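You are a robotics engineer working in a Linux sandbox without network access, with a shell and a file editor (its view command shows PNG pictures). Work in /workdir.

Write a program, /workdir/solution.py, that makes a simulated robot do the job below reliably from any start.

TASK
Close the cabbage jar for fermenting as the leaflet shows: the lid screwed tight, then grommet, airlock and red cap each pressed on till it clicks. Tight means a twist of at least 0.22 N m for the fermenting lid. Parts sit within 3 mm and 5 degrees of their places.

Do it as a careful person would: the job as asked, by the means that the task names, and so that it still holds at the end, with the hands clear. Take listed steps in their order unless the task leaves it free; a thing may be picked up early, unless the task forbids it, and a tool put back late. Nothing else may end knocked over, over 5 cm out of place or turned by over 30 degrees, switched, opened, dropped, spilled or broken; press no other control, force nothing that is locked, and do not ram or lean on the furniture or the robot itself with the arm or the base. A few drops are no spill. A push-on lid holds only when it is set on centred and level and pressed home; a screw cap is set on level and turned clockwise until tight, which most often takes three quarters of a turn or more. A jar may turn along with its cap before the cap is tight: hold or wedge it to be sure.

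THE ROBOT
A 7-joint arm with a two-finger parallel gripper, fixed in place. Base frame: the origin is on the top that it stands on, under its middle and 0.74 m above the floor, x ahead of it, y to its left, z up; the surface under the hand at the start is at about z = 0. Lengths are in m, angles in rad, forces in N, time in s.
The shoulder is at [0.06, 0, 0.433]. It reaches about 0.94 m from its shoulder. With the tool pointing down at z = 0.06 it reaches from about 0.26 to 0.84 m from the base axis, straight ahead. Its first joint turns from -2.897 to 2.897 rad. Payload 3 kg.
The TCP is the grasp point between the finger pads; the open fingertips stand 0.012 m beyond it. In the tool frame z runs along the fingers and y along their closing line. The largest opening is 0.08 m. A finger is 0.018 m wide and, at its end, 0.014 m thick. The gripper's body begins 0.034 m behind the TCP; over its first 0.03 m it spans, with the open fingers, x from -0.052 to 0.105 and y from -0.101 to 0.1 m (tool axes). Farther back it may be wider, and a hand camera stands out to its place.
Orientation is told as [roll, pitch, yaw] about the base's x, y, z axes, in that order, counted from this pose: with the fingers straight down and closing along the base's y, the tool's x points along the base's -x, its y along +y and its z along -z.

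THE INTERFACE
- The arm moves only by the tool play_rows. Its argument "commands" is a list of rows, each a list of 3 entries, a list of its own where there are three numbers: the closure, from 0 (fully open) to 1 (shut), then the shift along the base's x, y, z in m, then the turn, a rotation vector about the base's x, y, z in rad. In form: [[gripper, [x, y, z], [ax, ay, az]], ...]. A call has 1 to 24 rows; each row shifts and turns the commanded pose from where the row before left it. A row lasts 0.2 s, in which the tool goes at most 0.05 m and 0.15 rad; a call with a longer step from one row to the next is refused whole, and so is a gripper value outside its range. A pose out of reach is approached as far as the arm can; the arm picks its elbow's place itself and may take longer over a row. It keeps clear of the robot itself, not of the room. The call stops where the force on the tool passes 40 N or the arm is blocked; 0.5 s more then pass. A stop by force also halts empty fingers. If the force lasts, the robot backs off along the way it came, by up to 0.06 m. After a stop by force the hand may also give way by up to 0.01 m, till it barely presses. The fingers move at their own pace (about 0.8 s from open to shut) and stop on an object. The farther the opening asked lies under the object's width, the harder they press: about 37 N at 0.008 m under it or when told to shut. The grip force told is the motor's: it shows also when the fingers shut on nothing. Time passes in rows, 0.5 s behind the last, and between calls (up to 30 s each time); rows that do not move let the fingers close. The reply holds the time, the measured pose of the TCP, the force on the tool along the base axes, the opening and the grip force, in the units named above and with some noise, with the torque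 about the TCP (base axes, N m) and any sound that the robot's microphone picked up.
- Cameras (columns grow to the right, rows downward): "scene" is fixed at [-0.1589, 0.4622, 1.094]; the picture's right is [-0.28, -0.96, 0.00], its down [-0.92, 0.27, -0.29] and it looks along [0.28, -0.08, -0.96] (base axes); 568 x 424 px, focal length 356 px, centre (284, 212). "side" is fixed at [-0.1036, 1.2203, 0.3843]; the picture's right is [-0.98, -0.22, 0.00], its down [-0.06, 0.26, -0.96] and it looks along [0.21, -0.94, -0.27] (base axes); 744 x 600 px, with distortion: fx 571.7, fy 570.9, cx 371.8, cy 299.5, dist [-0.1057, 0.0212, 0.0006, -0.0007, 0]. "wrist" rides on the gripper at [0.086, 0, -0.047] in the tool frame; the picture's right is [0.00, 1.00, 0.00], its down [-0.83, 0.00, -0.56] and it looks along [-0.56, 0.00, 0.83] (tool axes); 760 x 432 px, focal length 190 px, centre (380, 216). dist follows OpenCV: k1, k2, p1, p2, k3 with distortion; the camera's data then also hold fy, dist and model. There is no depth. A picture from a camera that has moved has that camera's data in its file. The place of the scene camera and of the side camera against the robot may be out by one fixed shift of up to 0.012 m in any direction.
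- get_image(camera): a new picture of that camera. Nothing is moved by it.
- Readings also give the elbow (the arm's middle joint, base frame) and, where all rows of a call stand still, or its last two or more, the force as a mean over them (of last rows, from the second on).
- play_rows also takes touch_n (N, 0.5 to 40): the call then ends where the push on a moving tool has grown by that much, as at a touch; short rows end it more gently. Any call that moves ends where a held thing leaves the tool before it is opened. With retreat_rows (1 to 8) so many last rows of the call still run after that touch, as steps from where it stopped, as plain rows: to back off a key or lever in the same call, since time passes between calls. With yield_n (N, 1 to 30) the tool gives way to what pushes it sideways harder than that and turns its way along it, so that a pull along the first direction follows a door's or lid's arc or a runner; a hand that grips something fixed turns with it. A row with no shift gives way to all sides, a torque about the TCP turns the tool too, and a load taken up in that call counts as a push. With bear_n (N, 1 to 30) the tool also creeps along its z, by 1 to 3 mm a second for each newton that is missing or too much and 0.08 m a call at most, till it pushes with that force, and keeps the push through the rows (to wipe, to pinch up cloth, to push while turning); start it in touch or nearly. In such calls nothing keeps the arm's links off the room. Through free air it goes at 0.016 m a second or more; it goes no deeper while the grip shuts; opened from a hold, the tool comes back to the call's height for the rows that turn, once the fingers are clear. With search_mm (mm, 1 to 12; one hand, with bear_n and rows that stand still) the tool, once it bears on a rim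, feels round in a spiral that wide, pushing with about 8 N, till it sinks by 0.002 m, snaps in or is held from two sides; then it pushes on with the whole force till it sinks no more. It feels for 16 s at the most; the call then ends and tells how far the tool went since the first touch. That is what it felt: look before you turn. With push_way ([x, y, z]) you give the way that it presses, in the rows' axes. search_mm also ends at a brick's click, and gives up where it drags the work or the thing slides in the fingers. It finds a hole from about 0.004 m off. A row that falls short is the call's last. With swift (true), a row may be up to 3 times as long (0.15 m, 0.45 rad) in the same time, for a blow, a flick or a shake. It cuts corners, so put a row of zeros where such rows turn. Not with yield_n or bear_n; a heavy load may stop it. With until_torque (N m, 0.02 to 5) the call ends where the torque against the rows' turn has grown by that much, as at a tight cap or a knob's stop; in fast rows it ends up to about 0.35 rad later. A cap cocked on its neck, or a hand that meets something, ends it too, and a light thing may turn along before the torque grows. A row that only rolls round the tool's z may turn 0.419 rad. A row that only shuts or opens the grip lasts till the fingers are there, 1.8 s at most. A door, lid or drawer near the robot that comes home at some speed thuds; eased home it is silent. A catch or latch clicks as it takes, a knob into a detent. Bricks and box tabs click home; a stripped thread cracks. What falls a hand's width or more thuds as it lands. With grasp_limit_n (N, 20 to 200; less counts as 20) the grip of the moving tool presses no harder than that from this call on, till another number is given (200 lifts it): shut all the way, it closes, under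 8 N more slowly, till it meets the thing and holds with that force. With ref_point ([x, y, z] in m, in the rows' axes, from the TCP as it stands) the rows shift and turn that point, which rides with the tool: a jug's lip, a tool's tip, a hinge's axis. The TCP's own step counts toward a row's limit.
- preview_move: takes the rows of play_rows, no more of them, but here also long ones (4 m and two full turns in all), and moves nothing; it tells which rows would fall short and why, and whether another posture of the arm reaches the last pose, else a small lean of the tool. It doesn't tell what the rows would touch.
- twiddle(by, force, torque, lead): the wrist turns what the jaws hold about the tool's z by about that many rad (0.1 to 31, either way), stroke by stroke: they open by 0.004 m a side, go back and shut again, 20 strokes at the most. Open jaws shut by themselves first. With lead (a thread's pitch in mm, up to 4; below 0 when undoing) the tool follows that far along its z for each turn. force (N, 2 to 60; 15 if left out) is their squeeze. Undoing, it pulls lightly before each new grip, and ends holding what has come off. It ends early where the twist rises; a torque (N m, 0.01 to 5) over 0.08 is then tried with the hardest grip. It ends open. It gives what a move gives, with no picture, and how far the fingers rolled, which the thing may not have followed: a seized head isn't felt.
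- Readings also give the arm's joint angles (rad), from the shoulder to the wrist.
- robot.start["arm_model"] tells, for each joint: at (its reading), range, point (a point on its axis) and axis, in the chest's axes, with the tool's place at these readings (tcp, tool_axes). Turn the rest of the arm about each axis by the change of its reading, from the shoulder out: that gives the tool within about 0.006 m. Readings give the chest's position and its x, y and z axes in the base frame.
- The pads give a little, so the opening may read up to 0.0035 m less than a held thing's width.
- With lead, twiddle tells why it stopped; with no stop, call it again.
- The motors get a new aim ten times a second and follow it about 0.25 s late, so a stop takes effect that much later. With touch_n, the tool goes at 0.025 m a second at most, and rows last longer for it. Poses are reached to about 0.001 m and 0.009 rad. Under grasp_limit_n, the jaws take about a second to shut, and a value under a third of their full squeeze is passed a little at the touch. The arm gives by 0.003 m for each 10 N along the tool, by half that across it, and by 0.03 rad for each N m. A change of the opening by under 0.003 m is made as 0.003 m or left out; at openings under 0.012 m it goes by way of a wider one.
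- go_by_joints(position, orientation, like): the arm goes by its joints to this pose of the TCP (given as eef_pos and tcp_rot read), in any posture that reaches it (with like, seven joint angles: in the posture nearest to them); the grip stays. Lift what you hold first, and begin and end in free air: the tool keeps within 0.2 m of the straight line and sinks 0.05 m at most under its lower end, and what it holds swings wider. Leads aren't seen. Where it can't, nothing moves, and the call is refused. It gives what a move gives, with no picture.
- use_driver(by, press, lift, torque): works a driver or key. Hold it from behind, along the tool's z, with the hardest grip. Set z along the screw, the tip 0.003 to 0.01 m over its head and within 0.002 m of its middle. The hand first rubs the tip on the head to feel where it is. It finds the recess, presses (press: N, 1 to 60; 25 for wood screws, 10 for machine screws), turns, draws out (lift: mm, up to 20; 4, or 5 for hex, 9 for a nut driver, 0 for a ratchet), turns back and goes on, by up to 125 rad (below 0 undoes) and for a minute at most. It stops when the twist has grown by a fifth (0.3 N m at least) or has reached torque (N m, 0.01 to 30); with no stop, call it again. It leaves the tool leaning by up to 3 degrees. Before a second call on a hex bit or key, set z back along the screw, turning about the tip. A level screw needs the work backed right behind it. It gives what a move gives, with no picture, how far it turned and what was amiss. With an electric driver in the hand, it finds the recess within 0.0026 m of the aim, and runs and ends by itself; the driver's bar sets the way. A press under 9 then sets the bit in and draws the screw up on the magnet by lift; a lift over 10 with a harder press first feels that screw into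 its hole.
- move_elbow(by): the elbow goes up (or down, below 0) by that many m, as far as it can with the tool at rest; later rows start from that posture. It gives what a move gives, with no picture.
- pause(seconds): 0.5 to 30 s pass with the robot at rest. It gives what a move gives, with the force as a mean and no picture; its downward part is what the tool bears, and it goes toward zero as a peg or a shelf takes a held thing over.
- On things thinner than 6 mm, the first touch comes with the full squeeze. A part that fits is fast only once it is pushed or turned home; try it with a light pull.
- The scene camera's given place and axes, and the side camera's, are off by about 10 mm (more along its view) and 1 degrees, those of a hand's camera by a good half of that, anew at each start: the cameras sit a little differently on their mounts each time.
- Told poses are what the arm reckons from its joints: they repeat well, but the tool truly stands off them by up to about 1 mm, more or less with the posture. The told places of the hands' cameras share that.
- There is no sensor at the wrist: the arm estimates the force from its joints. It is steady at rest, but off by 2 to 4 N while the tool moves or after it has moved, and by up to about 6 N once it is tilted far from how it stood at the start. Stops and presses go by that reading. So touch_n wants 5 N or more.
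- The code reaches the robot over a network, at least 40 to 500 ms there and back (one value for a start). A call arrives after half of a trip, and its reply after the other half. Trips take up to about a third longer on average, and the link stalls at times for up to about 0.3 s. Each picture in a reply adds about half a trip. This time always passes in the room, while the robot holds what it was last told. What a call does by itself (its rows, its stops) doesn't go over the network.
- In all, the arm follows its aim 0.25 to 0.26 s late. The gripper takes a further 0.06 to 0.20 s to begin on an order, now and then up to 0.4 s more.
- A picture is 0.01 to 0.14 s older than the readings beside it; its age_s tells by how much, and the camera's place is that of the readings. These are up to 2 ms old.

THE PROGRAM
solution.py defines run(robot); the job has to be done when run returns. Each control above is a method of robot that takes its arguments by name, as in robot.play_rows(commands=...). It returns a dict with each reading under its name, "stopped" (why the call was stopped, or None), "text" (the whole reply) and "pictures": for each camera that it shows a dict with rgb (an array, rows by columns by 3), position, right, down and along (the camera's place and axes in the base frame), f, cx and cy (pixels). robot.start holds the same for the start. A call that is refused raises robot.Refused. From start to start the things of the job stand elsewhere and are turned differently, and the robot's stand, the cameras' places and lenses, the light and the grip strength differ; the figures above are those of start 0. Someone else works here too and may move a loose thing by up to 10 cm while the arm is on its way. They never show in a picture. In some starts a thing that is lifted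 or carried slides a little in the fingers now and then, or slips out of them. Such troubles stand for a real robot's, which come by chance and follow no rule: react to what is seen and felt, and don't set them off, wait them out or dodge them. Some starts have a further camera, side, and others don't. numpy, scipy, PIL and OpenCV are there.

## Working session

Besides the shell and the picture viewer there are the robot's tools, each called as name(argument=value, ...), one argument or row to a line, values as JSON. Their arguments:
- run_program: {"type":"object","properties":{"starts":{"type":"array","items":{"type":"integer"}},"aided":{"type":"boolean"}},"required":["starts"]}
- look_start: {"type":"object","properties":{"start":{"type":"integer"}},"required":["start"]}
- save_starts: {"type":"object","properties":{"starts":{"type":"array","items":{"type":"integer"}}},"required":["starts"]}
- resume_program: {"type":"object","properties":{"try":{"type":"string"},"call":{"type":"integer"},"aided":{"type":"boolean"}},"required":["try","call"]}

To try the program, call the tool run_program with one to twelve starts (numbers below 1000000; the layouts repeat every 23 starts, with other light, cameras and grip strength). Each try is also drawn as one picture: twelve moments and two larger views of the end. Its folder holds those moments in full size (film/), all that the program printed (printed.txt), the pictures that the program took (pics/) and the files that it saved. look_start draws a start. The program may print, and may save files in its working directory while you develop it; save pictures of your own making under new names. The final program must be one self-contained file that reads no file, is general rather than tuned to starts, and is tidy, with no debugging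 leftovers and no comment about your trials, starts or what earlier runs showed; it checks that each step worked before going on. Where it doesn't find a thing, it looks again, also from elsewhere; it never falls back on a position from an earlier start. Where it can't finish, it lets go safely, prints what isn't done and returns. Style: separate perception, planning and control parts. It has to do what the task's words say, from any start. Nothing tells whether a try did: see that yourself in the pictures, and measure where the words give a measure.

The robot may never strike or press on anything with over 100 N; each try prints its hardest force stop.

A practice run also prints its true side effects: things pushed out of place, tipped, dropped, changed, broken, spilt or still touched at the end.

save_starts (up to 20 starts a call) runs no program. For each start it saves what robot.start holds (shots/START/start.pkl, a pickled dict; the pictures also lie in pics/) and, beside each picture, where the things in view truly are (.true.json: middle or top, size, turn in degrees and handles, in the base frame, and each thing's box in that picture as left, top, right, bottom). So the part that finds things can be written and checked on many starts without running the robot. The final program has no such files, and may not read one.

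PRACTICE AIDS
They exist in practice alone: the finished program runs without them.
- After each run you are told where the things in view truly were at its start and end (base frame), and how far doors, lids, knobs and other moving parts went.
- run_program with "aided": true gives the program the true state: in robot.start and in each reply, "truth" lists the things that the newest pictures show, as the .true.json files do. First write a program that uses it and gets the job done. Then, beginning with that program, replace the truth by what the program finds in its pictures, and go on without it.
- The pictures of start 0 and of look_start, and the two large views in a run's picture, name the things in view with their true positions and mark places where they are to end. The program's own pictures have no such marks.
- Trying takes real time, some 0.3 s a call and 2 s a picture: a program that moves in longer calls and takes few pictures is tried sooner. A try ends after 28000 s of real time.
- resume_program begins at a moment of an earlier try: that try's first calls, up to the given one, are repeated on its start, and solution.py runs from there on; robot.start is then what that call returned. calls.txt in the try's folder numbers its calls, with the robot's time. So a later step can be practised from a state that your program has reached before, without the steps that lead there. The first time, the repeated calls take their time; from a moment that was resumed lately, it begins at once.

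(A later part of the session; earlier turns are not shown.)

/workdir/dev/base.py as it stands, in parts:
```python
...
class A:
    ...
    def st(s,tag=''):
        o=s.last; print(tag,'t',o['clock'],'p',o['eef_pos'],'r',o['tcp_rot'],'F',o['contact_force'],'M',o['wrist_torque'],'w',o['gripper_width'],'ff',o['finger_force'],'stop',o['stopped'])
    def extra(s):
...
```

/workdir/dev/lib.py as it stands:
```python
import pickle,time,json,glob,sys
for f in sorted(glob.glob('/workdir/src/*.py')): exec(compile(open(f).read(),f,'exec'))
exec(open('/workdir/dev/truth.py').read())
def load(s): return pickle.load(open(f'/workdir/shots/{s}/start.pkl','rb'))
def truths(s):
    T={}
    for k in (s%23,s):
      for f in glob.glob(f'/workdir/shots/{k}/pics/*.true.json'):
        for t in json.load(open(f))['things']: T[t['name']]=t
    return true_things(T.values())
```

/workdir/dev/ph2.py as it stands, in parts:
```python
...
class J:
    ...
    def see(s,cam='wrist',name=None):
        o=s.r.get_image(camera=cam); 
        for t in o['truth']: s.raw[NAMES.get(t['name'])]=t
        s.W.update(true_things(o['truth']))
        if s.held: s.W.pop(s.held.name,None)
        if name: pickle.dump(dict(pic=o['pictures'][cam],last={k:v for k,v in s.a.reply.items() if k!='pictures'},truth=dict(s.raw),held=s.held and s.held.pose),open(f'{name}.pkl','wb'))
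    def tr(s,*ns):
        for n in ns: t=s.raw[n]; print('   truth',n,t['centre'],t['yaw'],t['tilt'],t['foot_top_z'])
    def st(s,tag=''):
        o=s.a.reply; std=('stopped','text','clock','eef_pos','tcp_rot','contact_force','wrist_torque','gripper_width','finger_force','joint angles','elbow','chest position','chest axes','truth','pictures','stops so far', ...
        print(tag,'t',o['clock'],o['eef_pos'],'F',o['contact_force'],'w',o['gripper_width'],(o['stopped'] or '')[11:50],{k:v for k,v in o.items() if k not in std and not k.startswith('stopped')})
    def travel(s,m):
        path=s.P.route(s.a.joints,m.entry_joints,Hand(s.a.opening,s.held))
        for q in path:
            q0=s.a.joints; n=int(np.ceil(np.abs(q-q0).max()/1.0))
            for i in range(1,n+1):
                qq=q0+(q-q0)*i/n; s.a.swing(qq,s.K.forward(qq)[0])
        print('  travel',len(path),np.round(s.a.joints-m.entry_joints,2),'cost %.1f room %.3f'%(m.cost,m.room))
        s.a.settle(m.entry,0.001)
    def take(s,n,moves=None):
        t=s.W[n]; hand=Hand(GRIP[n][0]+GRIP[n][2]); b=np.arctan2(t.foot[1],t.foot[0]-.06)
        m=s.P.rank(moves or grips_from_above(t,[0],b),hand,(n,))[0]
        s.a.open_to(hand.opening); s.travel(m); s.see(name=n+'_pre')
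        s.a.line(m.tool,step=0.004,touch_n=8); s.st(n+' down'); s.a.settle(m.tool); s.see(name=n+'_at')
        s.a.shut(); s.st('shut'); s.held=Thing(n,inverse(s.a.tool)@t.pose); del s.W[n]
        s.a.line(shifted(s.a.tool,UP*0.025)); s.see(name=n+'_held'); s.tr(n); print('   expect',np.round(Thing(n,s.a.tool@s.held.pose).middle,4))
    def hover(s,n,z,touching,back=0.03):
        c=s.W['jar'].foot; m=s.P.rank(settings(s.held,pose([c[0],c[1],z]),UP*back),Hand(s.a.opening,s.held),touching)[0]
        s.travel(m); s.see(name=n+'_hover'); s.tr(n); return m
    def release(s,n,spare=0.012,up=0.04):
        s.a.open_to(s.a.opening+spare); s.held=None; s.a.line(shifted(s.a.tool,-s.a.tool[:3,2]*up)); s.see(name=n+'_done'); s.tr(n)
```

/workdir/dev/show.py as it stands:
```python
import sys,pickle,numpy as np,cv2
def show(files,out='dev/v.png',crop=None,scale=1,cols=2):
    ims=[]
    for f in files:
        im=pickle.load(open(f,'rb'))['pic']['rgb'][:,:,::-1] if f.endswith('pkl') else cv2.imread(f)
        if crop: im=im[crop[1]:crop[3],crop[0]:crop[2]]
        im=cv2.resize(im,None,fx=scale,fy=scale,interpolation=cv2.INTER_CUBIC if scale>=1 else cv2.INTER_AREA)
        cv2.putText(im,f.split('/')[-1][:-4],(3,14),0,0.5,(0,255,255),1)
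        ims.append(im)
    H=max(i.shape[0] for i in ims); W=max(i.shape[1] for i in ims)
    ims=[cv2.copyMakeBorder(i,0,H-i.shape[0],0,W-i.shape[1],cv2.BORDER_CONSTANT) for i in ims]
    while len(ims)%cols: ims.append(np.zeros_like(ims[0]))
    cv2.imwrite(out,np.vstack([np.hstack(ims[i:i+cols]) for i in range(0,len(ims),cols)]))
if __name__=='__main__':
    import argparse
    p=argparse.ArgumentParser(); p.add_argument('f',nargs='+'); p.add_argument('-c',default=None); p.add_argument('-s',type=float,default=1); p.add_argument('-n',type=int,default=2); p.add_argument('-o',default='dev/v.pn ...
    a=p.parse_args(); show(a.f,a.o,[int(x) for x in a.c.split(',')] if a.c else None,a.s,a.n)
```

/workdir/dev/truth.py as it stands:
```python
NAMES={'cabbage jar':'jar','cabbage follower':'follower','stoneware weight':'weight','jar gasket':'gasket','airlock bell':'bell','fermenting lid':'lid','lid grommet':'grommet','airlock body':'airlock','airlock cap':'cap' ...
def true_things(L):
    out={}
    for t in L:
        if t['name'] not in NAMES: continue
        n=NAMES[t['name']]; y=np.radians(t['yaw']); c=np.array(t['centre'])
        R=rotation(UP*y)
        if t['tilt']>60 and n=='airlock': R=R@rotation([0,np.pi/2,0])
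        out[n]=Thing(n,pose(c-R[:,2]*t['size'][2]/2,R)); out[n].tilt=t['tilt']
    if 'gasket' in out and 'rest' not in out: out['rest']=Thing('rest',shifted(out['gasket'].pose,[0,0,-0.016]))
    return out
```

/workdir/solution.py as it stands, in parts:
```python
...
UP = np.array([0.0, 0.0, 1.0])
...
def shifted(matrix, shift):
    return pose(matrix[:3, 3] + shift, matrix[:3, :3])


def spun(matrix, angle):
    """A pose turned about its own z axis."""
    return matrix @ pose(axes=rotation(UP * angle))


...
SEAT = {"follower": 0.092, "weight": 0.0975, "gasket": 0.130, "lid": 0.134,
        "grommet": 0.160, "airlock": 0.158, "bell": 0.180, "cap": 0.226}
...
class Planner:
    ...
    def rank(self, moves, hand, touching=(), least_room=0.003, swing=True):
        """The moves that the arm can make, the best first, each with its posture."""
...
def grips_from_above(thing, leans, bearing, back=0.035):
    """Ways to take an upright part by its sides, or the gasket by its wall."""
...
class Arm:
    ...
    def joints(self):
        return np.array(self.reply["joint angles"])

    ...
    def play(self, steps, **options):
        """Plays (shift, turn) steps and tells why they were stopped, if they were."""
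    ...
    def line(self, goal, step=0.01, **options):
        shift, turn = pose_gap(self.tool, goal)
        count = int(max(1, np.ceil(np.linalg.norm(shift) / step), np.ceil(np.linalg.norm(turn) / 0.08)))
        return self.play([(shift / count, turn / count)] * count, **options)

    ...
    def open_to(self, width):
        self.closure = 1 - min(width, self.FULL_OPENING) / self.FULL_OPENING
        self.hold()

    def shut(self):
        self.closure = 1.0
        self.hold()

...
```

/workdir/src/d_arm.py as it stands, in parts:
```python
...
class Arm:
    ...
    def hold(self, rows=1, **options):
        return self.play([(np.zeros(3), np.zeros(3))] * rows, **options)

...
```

View /workdir/start0/pics/000_scene.png

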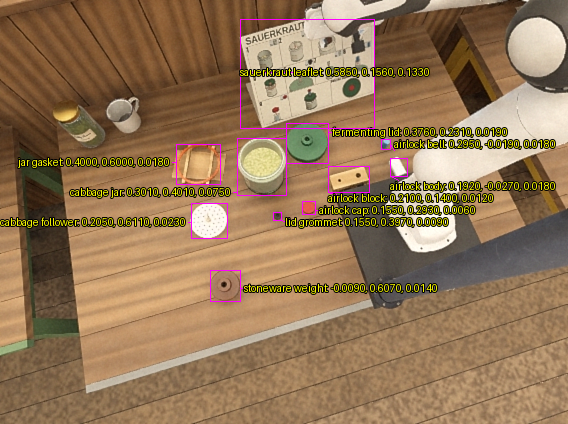

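```bash
cd /workdir/dev; python3 feas.py; cat ../runs/011_start20/printed.txt | tail -20; tail -3 ../runs/011_start20/calls.txt
```

```text
0 air[ 0:1.4/1.6] 0s
1 weight:L30(1.5,23) air[ -20:0.9/- 0:0.0/- 15:0.4/- 30:0.9/1.2 45:0.7/0.0] 1s
2 weight:L20(1.3,16) air[] bell:L10(0.6,36) 1s
3 weight:L30(2.3,23) gasket:(2.3,9) air[] 1s
4 follower:L30(1.2,16) air[] 0s
5 gasket:L10(0.6,14) air[ 0:0.5/1.7 15:0.7/0.1 30:1.0/1.2 45:0.7/0.0] 1s
6 weight:L20(1.0,31) air[ -20:0.8/- 0:0.0/1.8 15:0.4/0.2 30:0.9/1.3] 1s
7 air[ -20:0.7/- 0:0.0/- 15:0.4/- 30:1.0/1.2 45:1.0/0.0] 0s
8 air[] 0s
9 grommet:L20(2.7,5) 0s
10 grommet:L30(1.8,15) air[] bell:L20(0.7,27) 1s
11 weight:L30(1.2,23) gasket:L20(0.9,15) air[ -20:1.1/- 0:0.1/1.8 15:0.4/- 30:0.9/1.3 45:0.7/0.1] 1s
12 weight:L40(2.8,25) air[ -20:0.8/- 0:0.0/- 15:0.4/-] 1s
13 air[ 0:0.5/- 15:0.7/- 30:1.1/1.2 45:0.8/0.0] 0s
14 air[ -20:0.9/- 0:0.5/- 15:0.8/-] 0s
15 weight:L30(1.6,23) air[ -20:0.8/- 0:1.0/-] 1s
16 weight:(2.4,4) air[ -20:0.8/- 0:0.0/- 15:0.5/- 30:1.8/1.2] 0s
17 air[ -20:0.8/- 0:0.0/1.7 15:0.5/0.0 30:1.0/1.2 45:1.8/0.0] bell:L20(0.8,35) 1s
18 air[ -20:0.8/- 0:0.4/1.6 15:0.7/- 30:1.3/1.2 45:1.0/0.0] 1s
19 follower:(2.3,4) air[ 30:2.0/1.2 45:1.3/0.0] 0s
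20 air[] 0s
21 weight:L10(0.3,34) gasket:(1.2,14) air[ 30:0.8/1.2 45:0.7/0.0] 1s
22 weight:L10(0.5,34) air[ -20:0.8/- 0:0.0/1.6 15:0.7/-] bell:(1.2,7) 1s
down t 150.4 p [0.3838, 0.0867, 0.1691] r [0.002, 0.0, 1.726] F [-0.8, 0.0, 1.5] M [0.06, -0.2, 0.0] w 0.0444 ff 0.1 stop stopped in row 5: the force on the tool changed by as much as was asked; the commanded pose now lies on the row's line, as far along as the tool got
    ['joint angles: [0.689, 0.079, -0.379, 2.908, 0.178, 0.164, -1.59]', "joints allow a turn about the tool's z of: [4.363, -2.269]", 'stops so far: 2, the hardest at 40 N', "stopped in row 5: the force on the tool changed by as much as was asked; the commanded pose now lies on the row's line, as far along as the tool got"]
grip [0.3849, 0.0868, 0.1693] 98.9 [2.4, 0.6, 1.1] [-0.08, -0.16, 0.08] 0.0374 jar -92.0 rel 296.0 [0.385, 0.086, 0.075]  []
bear [0.3849, 0.0868, 0.1691] 98.9 [-4.0, -1.0, 27.2] [-0.09, 0.21, 0.05] 0.0374 jar -92.0 rel 296.0 [0.385, 0.086, 0.075]  []
tq0.15 [0.3852, 0.0869, 0.169] 87.2 [-1.6, 0.0, 5.4] [0.18, -0.21, 0.0] 0.0374 jar -92.0 rel 285.0 [0.385, 0.086, 0.075] row 12: the torque grew by th []
  back [0.3848, 0.0867, 0.1692] 110.7 [-7.7, -1.7, 25.3] [-0.14, -0.04, -0.08] 0.0374 jar -92.0 rel 308.0 [0.385, 0.086, 0.075]  []
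tq0.2 [0.3854, 0.0869, 0.1689] 83.1 [-6.7, -1.7, 26.7] [0.25, 0.32, -0.1] 0.0374 jar -92.0 rel 280.0 [0.386, 0.086, 0.075]  []
tq0.2 [0.3856, 0.0867, 0.1687] 62.6 [-3.0, -2.5, 7.7] [0.03, 0.01, -0.01] 0.0374 jar -92.0 rel 260.0 [0.385, 0.086, 0.075] row 19: the torque grew by th []
  back [0.3853, 0.0869, 0.169] 86.2 [-6.1, 0.1, 21.7] [-0.03, -0.29, -0.11] 0.0374 jar -92.0 rel 283.0 [0.385, 0.086, 0.075]  []
tq0.3 [0.3854, 0.0868, 0.1687] 63.4 [0.3, 2.3, -0.1] [-0.21, 0.2, -0.07] 0.0374 jar -92.0 rel 261.0 [0.385, 0.086, 0.075] row 22: the torque grew by th []
  back [0.3851, 0.0869, 0.169] 87.2 [-9.2, 0.6, 25.6] [0.29, 0.13, -0.15] 0.0374 jar -92.0 rel 284.0 [0.385, 0.086, 0.075]  []
tq0.4 [0.3855, 0.0868, 0.1687] 62.1 [-2.3, -2.3, 4.0] [0.42, -0.05, -0.3] 0.0374 jar -92.0 rel 259.0 [0.385, 0.086, 0.075] row 24: the torque grew by th []
  back [0.385, 0.087, 0.1688] 86.2 [-7.1, 0.0, 24.5] [0.09, 0.41, -0.11] 0.0374 jar -92.0 rel 283.0 [0.385, 0.086, 0.075]  []
tq0.5 [0.3859, 0.087, 0.1684] 59.1 [-7.6, -2.5, 27.5] [0.15, 0.09, 0.26] 0.0374 jar -92.0 rel 256.0 [0.385, 0.086, 0.075]  []
tq0.5 [0.386, 0.0869, 0.1684] 52.6 [-3.4, -1.2, 4.9] [0.19, -0.15, -0.01] 0.0374 jar -92.0 rel 250.0 [0.385, 0.086, 0.075] row 7: the torque grew by the []
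  back [0.3856, 0.0872, 0.1686] 76.2 [-7.8, -2.5, 25.1] [0.08, 0.08, 0.06] 0.0374 jar -92.0 rel 273.0 [0.385, 0.086, 0.075]  []
tq0.6 [0.3861, 0.087, 0.1684] 52.6 [-1.0, 0.2, 3.0] [0.11, -0.13, -0.04] 0.0374 jar -92.0 rel 250.0 [0.385, 0.086, 0.075] row 23: the torque grew by th []
  back [0.3857, 0.0872, 0.1686] 76.0 [-12.9, -0.8, 28.7] [0.4, 0.34, 0.16] 0.0374 jar -92.0 rel 273.0 [0.385, 0.086, 0.075]  []
tq0.8 [0.3861, 0.0871, 0.1684] 52.5 [-2.0, 0.5, 1.3] [0.01, -0.01, -0.1] 0.0374 jar -92.0 rel 250.0 [0.385, 0.086, 0.075] row 24: the torque grew by th []
  back [0.3857, 0.0873, 0.1687] 76.2 [-12.0, -0.5, 26.6] [0.15, 0.05, 0.09] 0.0374 jar -92.0 rel 273.0 [0.385, 0.086, 0.075]  []
171 234.1 s play_rows
172 235.1 s play_rows
173 235.2 s get_image
```

run_program(
  starts=[13],
  aided=true,
)

```text
start 13: the program ran to its end; ended at 205 s after 132 calls; force stops 0; side effects: kraut grommet is still touched; picture: runs/013_start13/film.png
truly, at the start (base frame, m): cabbage jar middle [0.509, -0.013, 0.075], turned 128.0 degrees; cabbage follower middle [0.369, 0.239, 0.023], turned -166.0 degrees; stoneware weight middle [0.585, 0.309, 0.014], turned -52.0 degrees; jar gasket middle [0.736, 0.075, 0.018], turned -111.0 degrees; airlock bell middle [0.378, -0.046, 0.018], turned -130.0 degrees; fermenting lid middle [0.375, -0.219, 0.019], turned -135.0 degrees; lid grommet middle [0.217, -0.312, 0.009], turned -16.0 degrees; airlock body middle [0.241, -0.048, 0.018], turned 49.0 degrees; airlock cap middle [0.23, -0.228, 0.006], turned -44.0 degrees
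truly, at the end (base frame, m): cabbage jar middle [0.51, -0.013, 0.075], turned 128.0 degrees; cabbage follower middle [0.51, -0.013, 0.115], turned 146.0 degrees; stoneware weight middle [0.511, -0.013, 0.111], turned -122.0 degrees; jar gasket middle [0.51, -0.013, 0.132], turned -21.0 degrees; airlock bell middle [0.378, -0.046, 0.018], turned -130.0 degrees; fermenting lid middle [0.445, -0.149, 0.019], turned -133.0 degrees; lid grommet middle [0.51, -0.013, 0.191], turned -130.0 degrees; airlock body middle [0.241, -0.048, 0.018], turned 49.0 degrees; airlock cap middle [0.23, -0.228, 0.006], turned -44.0 degrees; gasket rest middle [0.736, 0.075, 0.008], turned -111.0 degrees; airlock block middle [0.247, -0.12, 0.012], turned -135.0 degrees; sauerkraut leaflet middle [0.487, -0.396, 0.133], turned -129.0 degrees
 0.0231] F [-0.5, 1.7, -0.3] w 0.0243  {}
shut t 74.9 [0.7928, 0.0369, 0.0231] F [-0.5, 1.4, 0.3] w 0.0065  {'mean force': [-0.37, 1.65, 0.48]}
   truth gasket [0.737, 0.075, 0.043] -111.0 0 [0.041, 0.045]
   expect [0.7358 0.0748 0.0422]
  travel 2 [-0.04  0.    0.04 -0.01 -0.02  0.01  0.01] cost 0.0 room 0.043
   truth gasket [0.508, -0.013, 0.185] -20.0 0 [0.182, 0.187]
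in t 84.1 [0.5458, 0.0447, 0.1667] F [0.2, 1.5, 1.3] w 0.0065  {}
touch t 86.4 [0.5458, 0.0448, 0.1625] F [1.0, 0.7, 2.2] w 0.0065 row 8: the force on the tool changed by {}
   truth gasket [0.508, -0.012, 0.158] -20.0 0 [0.155, 0.16]
   truth gasket [0.51, -0.013, 0.132] -21.0 0 [0.13, 0.134]
  travel 2 [ 0.01 -0.   -0.01 -0.    0.02  0.   -0.01] cost 0.0 room 0.033
lid down t 101.8 [0.3748, -0.2187, 0.0372] F [1.5, 3.3, 0.6] w 0.0595  {}
shut t 104.4 [0.3748, -0.2187, 0.037] F [0.3, 2.6, 0.1] w 0.0  {'mean force': [0.42, 2.58, 0.12]}
   truth lid [0.445, -0.149, 0.019] -133.0 0 [0.0, 0.038]
   expect [ 0.3756 -0.2197  0.0433]
  travel 2 [-0.    0.    0.   -0.   -0.01  0.01  0.  ] cost 0.0 room 0.030
   truth lid [0.445, -0.149, 0.019] -133.0 0 [0.0, 0.038]
in t 114.0 [0.5094, -0.0126, 0.1847] F [-0.8, 1.0, 2.2] w 0.0  {}
touch t 116.9 [0.5093, -0.0132, 0.174] F [-0.3, 1.1, 0.0] w 0.0  {}
   truth lid [0.445, -0.149, 0.019] -133.0 0 [0.0, 0.038]
regrip t 138.2 [0.5094, -0.0129, 0.1655] F [-1.4, 1.6, 1.1] w 0.0  {'mean force': [-1.35, 1.61, 1.09]}
turn t 150.8 [0.5097, -0.0153, 0.1504] F [-8.5, -3.4, 24.2] w 0.0  {}
   truth lid [0.445, -0.149, 0.019] -133.0 0 [0.0, 0.038]
   truth jar [0.51, -0.013, 0.075] 128.0 0 [0.0, 0.15]
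regrip t 173.1 [0.5094, -0.0127, 0.1332] F [-1.5, 1.4, -0.2] w 0.0388  {'mean force': [-1.63, 1.32, -0.32]}
turn t 175.6 [0.5112, -0.0133, 0.1313] F [-1.8, 2.1, 3.0] w 0.0386 row 6: the torque grew by the amount as {}
   truth lid [0.445, -0.149, 0.019] -133.0 0 [0.0, 0.038]
   truth jar [0.51, -0.013, 0.075] 128.0 0 [0.0, 0.15]
   truth lid [0.445, -0.149, 0.019] -133.0 0 [0.0, 0.038]
  travel 3 [ 0.    0.   -0.    0.   -0.   -0.    0.01] cost 0.0 room 0.037
grommet down t 191.4 [0.2171, -0.312, 0.0212] F [0.5, 1.5, 1.8] w 0.0426  {}
shut t 193.1 [0.2171, -0.312, 0.0213] F [0.7, 1.7, 1.9] w 0.0125  {'mean force': [0.59, 1.63, 1.75]}
   truth grommet [0.217, -0.312, 0.033] -16.0 0 [0.024, 0.042]
   expect [ 0.217  -0.3122  0.0335]
  travel 2 [-0.03  0.    0.03  0.   -0.01 -0.    0.01] cost 0.0 room 0.054
   truth grommet [0.51, -0.013, 0.191] -130.0 0 [0.182, 0.2]
```

```bash
cd /workdir; cat runs/013_start13/printed.txt | head -30; ls runs/013_start13; python3 dev/show.py runs/013_start13/{grommet_pre,grommet_at,grommet_held,grommet_hover}.pkl -c 230,130,530,400 -s 2 -n 2
```

```text
  travel 1 [-0.   -0.   -0.    0.   -0.03 -0.    0.02] cost 0.0 room 0.025
follower down t 6.6 [0.3687, 0.2392, 0.0364] F [0.2, 1.6, -0.1] w 0.0376  {}
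shut t 11.2 [0.3686, 0.2387, 0.0372] F [-0.1, 2.1, 1.9] w 0.0152  {'mean force': [0.11, 2.15, 1.62]}
   truth follower [0.369, 0.239, 0.048] -166.0 0 [0.025, 0.071]
   expect [0.3688 0.2384 0.0472]
  travel 2 [ 0.01  0.   -0.01 -0.    0.    0.   -0.  ] cost 0.2 room 0.013
   truth follower [0.509, -0.013, 0.184] 147.0 0 [0.161, 0.207]
in t 20.6 [0.5079, -0.0129, 0.1364] F [1.2, 0.5, 0.2] w 0.015  {}
touch t 23.5 [0.5097, -0.0128, 0.1301] F [0.3, 1.9, 1.1] w 0.015 row 11: the force on the tool changed b {}
   truth follower [0.511, -0.013, 0.115] 147.0 0 [0.092, 0.138]
   truth follower [0.511, -0.013, 0.115] 147.0 0 [0.092, 0.138]
  travel 3 [-0.01  0.    0.01 -0.   -0.02  0.    0.02] cost 0.0 room 0.035
weight down t 35.7 [0.5849, 0.3085, 0.0285] F [-0.1, 2.0, 0.1] w 0.06  {}
shut t 41.5 [0.5858, 0.3094, 0.0293] F [0.2, 3.8, 0.4] w 0.0393  {'mean force': [0.7, 2.05, 0.45]}
   truth weight [0.584, 0.308, 0.039] -52.0 0 [0.025, 0.053]
   expect [0.5843 0.3087 0.0392]
  travel 2 [ 0.01  0.   -0.01 -0.01  0.01  0.01 -0.01] cost 0.5 room 0.011
   truth weight [0.508, -0.013, 0.182] -100.0 0 [0.167, 0.196]
in t 53.7 [0.5099, -0.0131, 0.1339] F [-1.0, 0.9, -1.5] w 0.0393  {}
touch t 56.6 [0.5099, -0.0133, 0.1262] F [1.1, 0.3, 2.6] w 0.0393  {}
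   truth weight [0.508, -0.013, 0.111] -100.0 0 [0.097, 0.125]
   truth weight [0.508, -0.013, 0.111] -100.0 0 [0.097, 0.125]
  travel 3 [-0.01  0.    0.02 -0.01 -0.02  0.01  0.02] cost 0.2 room 0.014
gasket down t 72.3 [0.7938, 0.0368, 0.0231] F [-0.5, 1.7, -0.3] w 0.0243  {}
shut t 74.9 [0.7928, 0.0369, 0.0231] F [-0.5, 1.4, 0.3] w 0.0065  {'mean force': [-0.37, 1.65, 0.48]}
   truth gasket [0.737, 0.075, 0.043] -111.0 0 [0.041, 0.045]
   expect [0.7358 0.0748 0.0422]
  travel 2 [-0.04  0.    0.04 -0.01 -0.02  0.01  0.01] cost 0.0 room 0.043
   truth gasket [0.508, -0.013, 0.185] -20.0 0 [0.182, 0.187]
in t 84.1 [0.5458, 0.0447, 0.1667] F [0.2, 1.5, 1.3] w 0.0065  {}
calls.txt
film
film.png
follower_at.pkl
follower_done.pkl
follower_held.pkl
follower_hover.pkl
follower_pre.pkl
follower_set.pkl
gasket_at.pkl
gasket_done.pkl
gasket_held.pkl
gasket_hover.pkl
gasket_pre.pkl
gasket_set.pkl
grommet_at.pkl
grommet_held.pkl
grommet_hover.pkl
grommet_pre.pkl
lid_at.pkl
lid_done.pkl
lid_held.pkl
lid_hover.pkl
lid_pre.pkl
lid_set.pkl
pics
printed.txt
solution.py
weight_at.pkl
weight_done.pkl
weight_held.pkl
weight_hover.pkl
weight_pre.pkl
weight_set.pkl
```

View /workdir/dev/v.png

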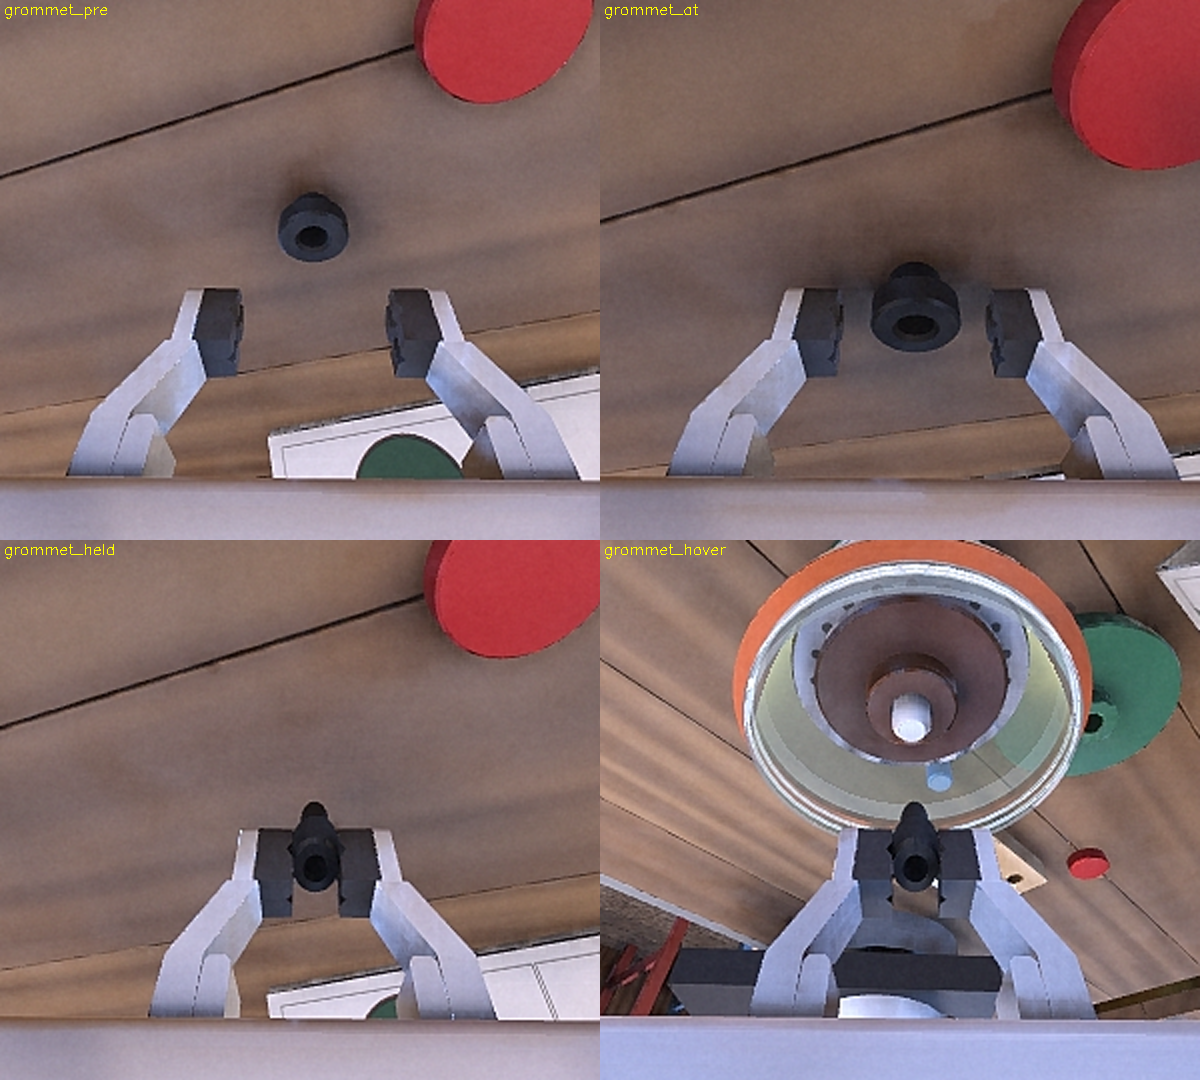

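```bash
cd /workdir; python3 - <<'E'
s=open('dev/ph2.py').read()
s=s.replace("""        m=s.P.rank(moves or grips_from_above(t,[0],b),hand,(n,))[0]
        s.a.open_to(hand.opening); s.travel(m); s.see(name=n+'_pre')
""","""        s.a.open_to(hand.opening)
        while True:
            t=s.W[n]; m=s.P.rank(moves(t) if moves else grips_from_above(t,[0],b),hand,(n,))[0]
            s.travel(m); s.see(name=n+'_pre'); s.see('scene')
            if np.linalg.norm(s.W[n].foot-t.foot)<0.002: break
            print('MOVED',n,t.foot,s.W[n].foot)
""").replace("def take(s,n,moves=None):","def take(s,n,moves=None,width=None):").replace("s.a.shut(); s.st('shut')","(s.a.open_to(width) if width else s.a.shut()); s.st('shut')")
s=s.replace("'w',o['gripper_width'],","'w',o['gripper_width'],'ff',o['finger_force'],")
open('dev/ph2.py','w').write(s)
E
cat > dev/mk.sh <<'E'
#!/bin/bash
# build an aided test: src + helpers + stdin
cd /workdir; { cat src/*.py dev/truth.py dev/ph2.py; cat; } > solution.py
E
chmod +x dev/mk.sh; dev/mk.sh <<'E'
def run(robot):
    j=J(robot); a=j.a
    for n,dz in [('follower',0),('weight',0),('gasket',0.022),('lid',0.006)]:
        j.take(n); m=j.hover(n,SEAT[n]+dz,('jar','follower','weight','gasket'),0.07 if dz==0 else 0.03)
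        a.line(shifted(m.tool,UP*0.008),step=0.005,touch_n=8); j.st('in'); a.line(shifted(m.tool,-UP*0.003),step=0.001,touch_n=6); j.st('touch'); j.see(name=n+'_set'); j.tr(n)
        if n!='lid': j.release(n)
    for k in range(5):
        a.open_to(0.05); turn=min(4,int((a.joints[6]+3.3)/(np.pi/6)/2))*2*np.pi/6
        a.line(shifted(a.tool,UP*0.003)); a.line(spun(a.tool,-turn/2),step=1); a.line(spun(a.tool,-turn/2)); a.line(shifted(a.tool,-UP*0.012),step=0.001,touch_n=6); a.shut(); j.st('regrip')
        r=a.play([([0,0,0],[0,0,-0.08])]*int(turn/0.08),bear_n=25,until_torque=0.6); j.st('turn'); j.see(); j.tr('lid','jar')
        if r: break
    j.release('lid')
    j.take('grommet',width=0.022)
    m=j.hover('grommet',0.172,('lid',),0.01)
E
```

```text
(no output)
```

run_program(
  starts=[13],
  aided=true,
)

```text
start 13: the program ran to its end; ended at 251 s after 158 calls; force stops 0; side effects: kraut grommet is still touched; picture: runs/014_start13/film.png
truly, at the start (base frame, m): cabbage jar middle [0.509, -0.013, 0.075], turned 128.0 degrees; cabbage follower middle [0.369, 0.239, 0.023], turned -166.0 degrees; stoneware weight middle [0.585, 0.309, 0.014], turned -52.0 degrees; jar gasket middle [0.736, 0.075, 0.018], turned -111.0 degrees; airlock bell middle [0.378, -0.046, 0.018], turned -130.0 degrees; fermenting lid middle [0.375, -0.219, 0.019], turned -135.0 degrees; lid grommet middle [0.217, -0.312, 0.009], turned -16.0 degrees; airlock body middle [0.241, -0.048, 0.018], turned 49.0 degrees; airlock cap middle [0.23, -0.228, 0.006], turned -44.0 degrees
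truly, at the end (base frame, m): cabbage jar middle [0.51, -0.013, 0.075], turned 128.0 degrees; cabbage follower middle [0.509, -0.013, 0.115], turned -74.0 degrees; stoneware weight middle [0.51, -0.014, 0.111], turned -110.0 degrees; jar gasket middle [0.51, -0.014, 0.132], turned -21.0 degrees; airlock bell middle [0.378, -0.046, 0.018], turned -130.0 degrees; fermenting lid middle [0.51, -0.013, 0.158], turned -160.0 degrees; lid grommet middle [0.51, -0.014, 0.191], turned 169.0 degrees; airlock body middle [0.241, -0.048, 0.018], turned 49.0 degrees; airlock cap middle [0.23, -0.228, 0.006], turned -44.0 degrees; gasket rest middle [0.736, 0.075, 0.008], turned -111.0 degrees; airlock block middle [0.247, -0.12, 0.012], turned -135.0 degrees; sauerkraut leaflet middle [0.487, -0.396, 0.133], turned -129.0 degrees
5093, -0.0132, 0.1859] F [1.0, 1.4, -0.5] w 0.0372 ff 32.7  {}
touch t 118.2 [0.5095, -0.0127, 0.1842] F [0.3, 1.9, 0.5] w 0.037 ff 32.0 row 4: the force on the tool changed by {}
   truth lid [0.509, -0.013, 0.159] -45.0 0 [0.14, 0.178]
regrip t 132.8 [0.5095, -0.0128, 0.1758] F [-0.1, 5.0, 0.5] w 0.0374 ff 35.3  {'mean force': [-0.21, 4.08, 0.44]}
turn t 139.3 [0.5096, -0.0125, 0.1742] F [-6.5, 4.2, 25.8] w 0.0374 ff 34.3  {}
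   truth lid [0.509, -0.013, 0.158] -164.0 0 [0.139, 0.176]
   truth jar [0.509, -0.013, 0.075] 128.0 0 [0.0, 0.15]
regrip t 152.4 [0.5094, -0.0131, 0.1746] F [-1.7, 1.1, 2.4] w 0.0374 ff 35.0  {'mean force': [-1.12, 1.59, 2.52]}
turn t 159.4 [0.5099, -0.0125, 0.173] F [-4.4, 3.2, 22.7] w 0.0374 ff 35.4  {}
   truth lid [0.51, -0.013, 0.158] -163.0 0 [0.139, 0.177]
   truth jar [0.51, -0.013, 0.075] 128.0 0 [0.0, 0.15]
regrip t 172.5 [0.5093, -0.0132, 0.1744] F [-0.8, -0.1, 1.3] w 0.0374 ff 34.7  {'mean force': [-0.67, 0.49, 2.31]}
turn t 179.9 [0.5105, -0.0119, 0.1728] F [-3.9, 7.5, 24.2] w 0.0374 ff 34.4  {}
   truth lid [0.51, -0.013, 0.158] -162.0 0 [0.139, 0.177]
   truth jar [0.51, -0.013, 0.075] 128.0 0 [0.0, 0.15]
regrip t 192.4 [0.5091, -0.0132, 0.1741] F [0.0, 1.0, 3.8] w 0.0374 ff 34.7  {'mean force': [0.18, 0.71, 2.42]}
turn t 199.4 [0.51, -0.0126, 0.1728] F [-3.3, 2.9, 23.2] w 0.0374 ff 34.8  {}
   truth lid [0.51, -0.013, 0.158] -160.0 0 [0.139, 0.177]
   truth jar [0.51, -0.013, 0.075] 128.0 0 [0.0, 0.15]
regrip t 212.0 [0.5089, -0.0129, 0.1742] F [-0.4, -0.4, 0.6] w 0.0374 ff 35.0  {'mean force': [-0.43, 0.06, 1.17]}
turn t 219.4 [0.5107, -0.0123, 0.173] F [-5.5, 4.1, 24.2] w 0.0374 ff 34.6  {}
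   truth lid [0.51, -0.013, 0.158] -160.0 0 [0.139, 0.177]
   truth jar [0.51, -0.013, 0.075] 128.0 0 [0.0, 0.15]
   truth lid [0.51, -0.013, 0.158] -160.0 0 [0.139, 0.177]
  travel 2 [ 0.01 -0.   -0.02 -0.   -0.03 -0.    0.03] cost 0.0 room 0.037
MOVED grommet [ 2.17000000e-01 -3.12000000e-01 -1.73472348e-18] [ 0.167 -0.274  0.   ]
  travel 1 [ 0.03  0.   -0.05 -0.   -0.07 -0.    0.07] cost 0.2 room 0.037
grommet down t 236.7 [0.1671, -0.2739, 0.0209] F [1.3, 2.2, 1.4] w 0.0433 ff 0.0  {}
shut t 238.3 [0.1671, -0.2739, 0.0211] F [1.2, 1.7, 1.6] w 0.0211 ff 2.4  {'mean force': [1.27, 1.92, 1.68]}
   truth grommet [0.166, -0.274, 0.034] -23.0 0 [0.025, 0.043]
   expect [ 0.1667 -0.2738  0.034 ]
  travel 2 [ 0.05  0.   -0.05 -0.    0.01  0.   -0.01] cost 0.0 room 0.050
   truth grommet [0.51, -0.014, 0.191] 169.0 0 [0.182, 0.2]
```

```bash
cd /workdir; grep -n "" runs/014_start13/calls.txt | sed -n '78,100p'; cat runs/014_start13/printed.txt | sed -n '28,48p'
```

```text
78:78 104.6 s play_rows
79:79 105.5 s play_rows
80:80 105.8 s get_image
81:81 107.5 s play_rows
82:82 108.8 s play_rows
83:83 109.1 s get_image
84:84 111.3 s go_by_joints
85:85 113.0 s go_by_joints
86:86 114.7 s go_by_joints
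87:87 114.8 s get_image
88:88 116.7 s play_rows
89:89 118.2 s play_rows
90:90 118.4 s get_image
91:91 119.6 s play_rows
92:92 120.6 s play_rows
93:93 124.1 s play_rows
94:94 127.6 s play_rows
95:95 130.9 s play_rows
96:96 132.8 s play_rows
97:97 138.3 s play_rows
98:98 139.3 s play_rows
99:99 139.6 s get_image
100:100 141.2 s play_rows
  travel 2 [-0.04  0.    0.03 -0.   -0.03  0.    0.03] cost 0.0 room 0.043
   truth gasket [0.507, -0.012, 0.185] -21.0 0 [0.182, 0.187]
in t 86.5 [0.5467, 0.0444, 0.1672] F [0.5, 1.3, 1.0] w 0.0061 ff 34.6  {}
touch t 88.9 [0.5455, 0.0444, 0.1626] F [1.0, 1.1, 2.1] w 0.0061 ff 34.8 row 8: the force on the tool changed by {}
   truth gasket [0.507, -0.013, 0.157] -21.0 0 [0.155, 0.16]
   truth gasket [0.509, -0.013, 0.132] -21.0 0 [0.13, 0.134]
  travel 2 [ 0.01 -0.   -0.   -0.    0.01  0.   -0.  ] cost 0.0 room 0.033
lid down t 104.6 [0.3739, -0.219, 0.0369] F [-0.6, 2.0, 2.1] w 0.0602 ff 0.1  {}
shut t 107.5 [0.375, -0.2191, 0.0368] F [0.0, -0.1, 1.0] w 0.0378 ff 35.3  {'mean force': [-0.02, 0.3, 1.29]}
   truth lid [0.375, -0.219, 0.044] -135.0 0 [0.025, 0.063]
   expect [ 0.3754 -0.219   0.0439]
  travel 2 [-0.01  0.    0.01 -0.   -0.01 -0.    0.01] cost 0.0 room 0.030
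   truth lid [0.509, -0.013, 0.182] -45.0 0 [0.162, 0.201]
in t 116.7 [0.5093, -0.0132, 0.1859] F [1.0, 1.4, -0.5] w 0.0372 ff 32.7  {}
touch t 118.2 [0.5095, -0.0127, 0.1842] F [0.3, 1.9, 0.5] w 0.037 ff 32.0 row 4: the force on the tool changed by {}
   truth lid [0.509, -0.013, 0.159] -45.0 0 [0.14, 0.178]
regrip t 132.8 [0.5095, -0.0128, 0.1758] F [-0.1, 5.0, 0.5] w 0.0374 ff 35.3  {'mean force': [-0.21, 4.08, 0.44]}
turn t 139.3 [0.5096, -0.0125, 0.1742] F [-6.5, 4.2, 25.8] w 0.0374 ff 34.3  {}
   truth lid [0.509, -0.013, 0.158] -164.0 0 [0.139, 0.176]
   truth jar [0.509, -0.013, 0.075] 128.0 0 [0.0, 0.15]
regrip t 152.4 [0.5094, -0.0131, 0.1746] F [-1.7, 1.1, 2.4] w 0.0374 ff 35.0  {'mean force': [-1.12, 1.59, 2.52]}
```

```bash
cd /workdir; dev/mk.sh <<'E'
def run(robot):
    j=J(robot); a=j.a; j.see()
    for k in range(7):
        a.line(shifted(a.tool,UP*0.0)) ; a.open_to(0.05); a.line(shifted(a.tool,UP*(0.013 if k else 0.002))); a.hold(2); j.st('up')
        turn=min(7,int((a.joints[6]+3.4)/(np.pi/6)))*np.pi/6
        a.play([([0,0,0],[0,0,turn/10])]*10); a.line(shifted(a.tool,-UP*0.016),step=0.001,touch_n=6); a.shut(); j.st('regrip')
        turn=min(4,2.0-a.joints[6]); turn=int(turn/(np.pi/6))*np.pi/6; nn=int(turn/0.1)
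        r=a.play([([0,0,0],[0,0,-turn/nn])]*nn,bear_n=25,until_torque=0.6); j.st('turn'); j.see(); j.tr('lid','jar')
        if r: break
    a.open_to(0.05); a.line(shifted(a.tool,UP*0.05)); j.see('scene')
    j.take('grommet',width=0.022)
    m=j.hover('grommet',0.172,('lid',),0.01)
E
```

```text
(no output)
```

resume_program(
  try="runs/014_start13",
  call=90,
  aided=true,
)

```text
start 13: the program ran to its end; ended at 212 s after 58 calls; force stops 0; side effects: kraut grommet is still touched; picture: runs/015_start13/film.png
truly, at the start (base frame, m): cabbage jar middle [0.509, -0.013, 0.075], turned 128.0 degrees; cabbage follower middle [0.369, 0.239, 0.023], turned -166.0 degrees; stoneware weight middle [0.585, 0.309, 0.014], turned -52.0 degrees; jar gasket middle [0.736, 0.075, 0.018], turned -111.0 degrees; airlock bell middle [0.378, -0.046, 0.018], turned -130.0 degrees; fermenting lid middle [0.375, -0.219, 0.019], turned -135.0 degrees; lid grommet middle [0.217, -0.312, 0.009], turned -16.0 degrees; airlock body middle [0.241, -0.048, 0.018], turned 49.0 degrees; airlock cap middle [0.23, -0.228, 0.006], turned -44.0 degrees
truly, at the end (base frame, m): cabbage jar middle [0.509, -0.013, 0.075], turned 128.0 degrees; cabbage follower middle [0.509, -0.013, 0.115], turned -74.0 degrees; stoneware weight middle [0.509, -0.014, 0.111], turned -110.0 degrees; jar gasket middle [0.509, -0.014, 0.132], turned -21.0 degrees; airlock bell middle [0.378, -0.046, 0.018], turned -130.0 degrees; fermenting lid middle [0.509, -0.013, 0.153], turned 136.0 degrees; lid grommet middle [0.51, -0.013, 0.191], turned 139.0 degrees; airlock body middle [0.241, -0.048, 0.018], turned 49.0 degrees; airlock cap middle [0.23, -0.228, 0.006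], turned -44.0 degrees; gasket rest middle [0.736, 0.075, 0.008], turned -111.0 degrees; airlock block middle [0.247, -0.12, 0.012], turned -135.0 degrees; sauerkraut leaflet middle [0.487, -0.396, 0.133], turned -129.0 degrees
up t 123.8 [0.509, -0.0137, 0.186] F [1.9, 0.9, 0.9] w 0.0503 ff 0.0  {'mean force': [1.81, 0.89, 0.82]}
regrip t 131.8 [0.5094, -0.0126, 0.1745] F [1.6, 4.1, -0.2] w 0.0374 ff 35.5  {'mean force': [1.15, 3.5, -0.04]}
turn t 140.4 [0.5096, -0.0128, 0.1722] F [-8.8, 4.7, 25.7] w 0.0374 ff 34.7  {}
   truth lid [0.51, -0.013, 0.157] 105.0 0 [0.138, 0.175]
   truth jar [0.509, -0.013, 0.075] 128.0 0 [0.0, 0.15]
up t 145.5 [0.5095, -0.0142, 0.1759] F [0.5, 0.0, 0.7] w 0.0503 ff 0.1  {'mean force': [0.45, 0.08, 0.83]}
regrip t 152.6 [0.5094, -0.0129, 0.172] F [-0.4, 3.8, 2.4] w 0.0374 ff 35.5  {'mean force': [-0.78, 3.06, 2.31]}
turn t 161.3 [0.5099, -0.013, 0.1695] F [-5.1, 4.0, 23.7] w 0.0374 ff 35.4  {}
   truth lid [0.51, -0.013, 0.154] -105.0 0 [0.135, 0.173]
   truth jar [0.51, -0.013, 0.075] 128.0 0 [0.0, 0.15]
up t 166.9 [0.5088, -0.0134, 0.1732] F [1.2, 0.5, 1.0] w 0.0503 ff 0.0  {'mean force': [1.23, 0.48, 1.0]}
regrip t 173.4 [0.5095, -0.013, 0.1699] F [1.3, 4.6, 2.5] w 0.0374 ff 35.2  {'mean force': [1.21, 3.63, 2.46]}
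turn t 178.9 [0.5096, -0.0129, 0.1681] F [-1.7, 1.8, 1.6] w 0.0374 ff 35.1 row 22: the torque grew by the amount a {}
   truth lid [0.509, -0.013, 0.153] 136.0 0 [0.134, 0.172]
   truth jar [0.509, -0.013, 0.075] 128.0 0 [0.0, 0.15]
  travel 2 [ 0.   -0.    0.01 -0.    0.05  0.   -0.04] cost 0.0 room 0.037
MOVED grommet [ 2.17000000e-01 -3.12000000e-01 -1.73472348e-18] [ 0.166 -0.273  0.   ]
  travel 1 [ 0.    0.   -0.    0.   -0.   -0.    0.01] cost 0.2 room 0.037
grommet down t 194.3 [0.1653, -0.274, 0.0213] F [-1.5, -0.8, 0.5] w 0.0433 ff 0.1  {}
shut t 199.8 [0.1651, -0.2732, 0.0208] F [1.2, -0.6, 0.4] w 0.0203 ff 1.1  {'mean force': [0.94, -0.39, 0.67]}
   truth grommet [0.165, -0.273, 0.034] -41.0 1 [0.025, 0.043]
   expect [ 0.1659 -0.2726  0.034 ]
  travel 2 [-0.02  0.    0.02 -0.    0.    0.01 -0.01] cost 0.0 room 0.054
   truth grommet [0.51, -0.013, 0.191] 139.0 1 [0.182, 0.2]
```

```bash
cd /workdir; tail -2 runs/015_start13/calls.txt; dev/mk.sh <<'E'
def run(robot):
    j=J(robot); a=j.a; a.closure=1-0.022/0.08; j.see(); j.st('start'); j.tr('grommet','lid')
    for k in range(8):
        r=a.line(shifted(a.tool,-UP*0.004),step=0.001,touch_n=7); j.st('down'); j.see(name=f'g{k}'); j.tr('grommet')
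        if r: break
    print(a.reply['text'])
    a.open_to(0.04); a.line(shifted(a.tool,UP*0.02)); j.see(name='grel'); j.tr('grommet')
    a.open_to(0.012); j.st('closed')
    r=a.line(shifted(a.tool,-UP*0.03),step=0.001,touch_n=6); j.st('touch'); j.see(name='gtouch'); j.tr('grommet')
    for f in (10,15,20,25,30):
        a.hold(8,bear_n=f); j.st(f'bear{f}'); j.see(name=f'gb{f}'); j.tr('grommet')
        if a.clicks: print(a.reply['text']); break
    a.line(shifted(a.tool,UP*0.04)); j.see(name='gdone'); j.tr('grommet','lid','jar')
E
```

```text
147 211.3 s go_by_joints
148 211.5 s get_image
```

resume_program(
  try="runs/015_start13",
  call=148,
  aided=true,
)

```text
start 13: the program ran to its end; ended at 246 s after 30 calls; force stops 0; side effects: none; picture: runs/016_start13/film.png
truly, at the start (base frame, m): cabbage jar middle [0.509, -0.013, 0.075], turned 128.0 degrees; cabbage follower middle [0.369, 0.239, 0.023], turned -166.0 degrees; stoneware weight middle [0.585, 0.309, 0.014], turned -52.0 degrees; jar gasket middle [0.736, 0.075, 0.018], turned -111.0 degrees; airlock bell middle [0.378, -0.046, 0.018], turned -130.0 degrees; fermenting lid middle [0.375, -0.219, 0.019], turned -135.0 degrees; lid grommet middle [0.217, -0.312, 0.009], turned -16.0 degrees; airlock body middle [0.241, -0.048, 0.018], turned 49.0 degrees; airlock cap middle [0.23, -0.228, 0.006], turned -44.0 degrees
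truly, at the end (base frame, m): cabbage jar middle [0.51, -0.013, 0.075], turned 128.0 degrees; cabbage follower middle [0.509, -0.013, 0.115], turned -74.0 degrees; stoneware weight middle [0.51, -0.014, 0.111], turned -110.0 degrees; jar gasket middle [0.509, -0.014, 0.132], turned -21.0 degrees; airlock bell middle [0.378, -0.046, 0.018], turned -130.0 degrees; fermenting lid middle [0.51, -0.013, 0.153], turned 136.0 degrees; lid grommet middle [0.51, -0.013, 0.171], turned 140.0 degrees; airlock body middle [0.241, -0.048, 0.018], turned 49.0 degrees; airlock cap middle [0.23, -0.228, 0.006], turned -44.0 degrees; gasket rest middle [0.736, 0.075, 0.008], turned -111.0 degrees; airlock block middle [0.247, -0.12, 0.012], turned -135.0 degrees; sauerkraut leaflet middle [0.487, -0.396, 0.133], turned -129.0 degrees
-0.013, 0.183] 139.0 1 [0.174, 0.193]
down t 218.0 [0.5102, -0.0125, 0.1908] F [-0.2, -0.6, 1.8] w 0.023 ff 4.6  {}
   truth grommet [0.51, -0.013, 0.179] 139.0 1 [0.17, 0.188]
down t 220.0 [0.51, -0.0126, 0.1866] F [1.7, 0.5, 0.9] w 0.023 ff 4.0  {}
   truth grommet [0.51, -0.013, 0.175] 139.0 1 [0.166, 0.184]
down t 222.1 [0.51, -0.013, 0.1842] F [0.7, 0.5, 3.4] w 0.023 ff 4.7 row 5: the force on the tool changed by {}
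   truth grommet [0.51, -0.013, 0.172] 139.0 1 [0.163, 0.182]
clock: 222.1
eef_pos: [0.51, -0.013, 0.1842]
tcp_rot: [0.005, -0.007, 2.037]
contact_force: [0.7, 0.5, 3.4]
wrist_torque: [-0.16, 0.01, 0.19]
gripper_width: 0.023
finger_force: 4.7
joint angles: [-0.054, 0.227, 0.023, 2.555, -0.003, 0.367, -2.065]
elbow: [0.2109, -0.006, 0.7222]
joints allow a turn about the tool's z of: [4.887, -2.269]
chest position: [0.0002, -0.0001, 0.4329]
chest axes: [[1.0, 0.0, 0.0], [0.0, 1.0, 0.0], [0.0, 0.0, 1.0]]
stopped in row 5: the force on the tool changed by as much as was asked; the commanded pose now lies on the row's line, as far along as the tool got
   truth grommet [0.51, -0.013, 0.172] 139.0 0 [0.163, 0.181]
closed t 226.3 [0.5099, -0.0127, 0.2044] F [1.9, 0.7, 2.2] w 0.012 ff 0.0  {'mean force': [1.97, 0.73, 2.1]}
touch t 229.9 [0.5103, -0.0125, 0.1937] F [-0.6, 2.3, 1.4] w 0.012 ff 0.1 row 14: the force on the tool changed b {}
   truth grommet [0.51, -0.013, 0.172] 139.0 0 [0.163, 0.181]
bear10 t 232.5 [0.5106, -0.0127, 0.1935] F [-3.9, 2.5, 10.8] w 0.012 ff 0.0  {'mean force': [-3.38, 2.48, 9.67]}
   truth grommet [0.51, -0.013, 0.172] 139.0 0 [0.163, 0.181]
bear15 t 235.1 [0.5106, -0.0127, 0.1934] F [-3.5, 2.3, 15.1] w 0.012 ff 0.0  {'mean force': [-3.43, 2.34, 14.53]}
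   truth grommet [0.51, -0.013, 0.172] 139.0 0 [0.163, 0.181]
bear20 t 237.8 [0.5106, -0.0127, 0.1933] F [-5.3, 2.3, 20.1] w 0.012 ff 0.1  {'mean force': [-5.24, 2.42, 19.83]}
   truth grommet [0.51, -0.013, 0.172] 139.0 0 [0.163, 0.181]
bear25 t 240.4 [0.5106, -0.0127, 0.1924] F [-9.7, 1.5, 25.1] w 0.012 ff 0.1  {'mean force': [-8.92, 1.23, 24.41], 'heard': 'snap'}
   truth grommet [0.51, -0.013, 0.171] 139.0 0 [0.162, 0.18]
bear30 t 243.0 [0.5111, -0.0125, 0.1924] F [-8.0, 4.2, 28.6] w 0.0123 ff 0.9  {'mean force': [-8.54, 3.61, 29.67]}
   truth grommet [0.51, -0.013, 0.171] 139.0 0 [0.162, 0.18]
   truth grommet [0.51, -0.013, 0.171] 140.0 0 [0.162, 0.18]
   truth lid [0.51, -0.013, 0.153] 136.0 0 [0.134, 0.172]
   truth jar [0.51, -0.013, 0.075] 128.0 0 [0.0, 0.15]
```

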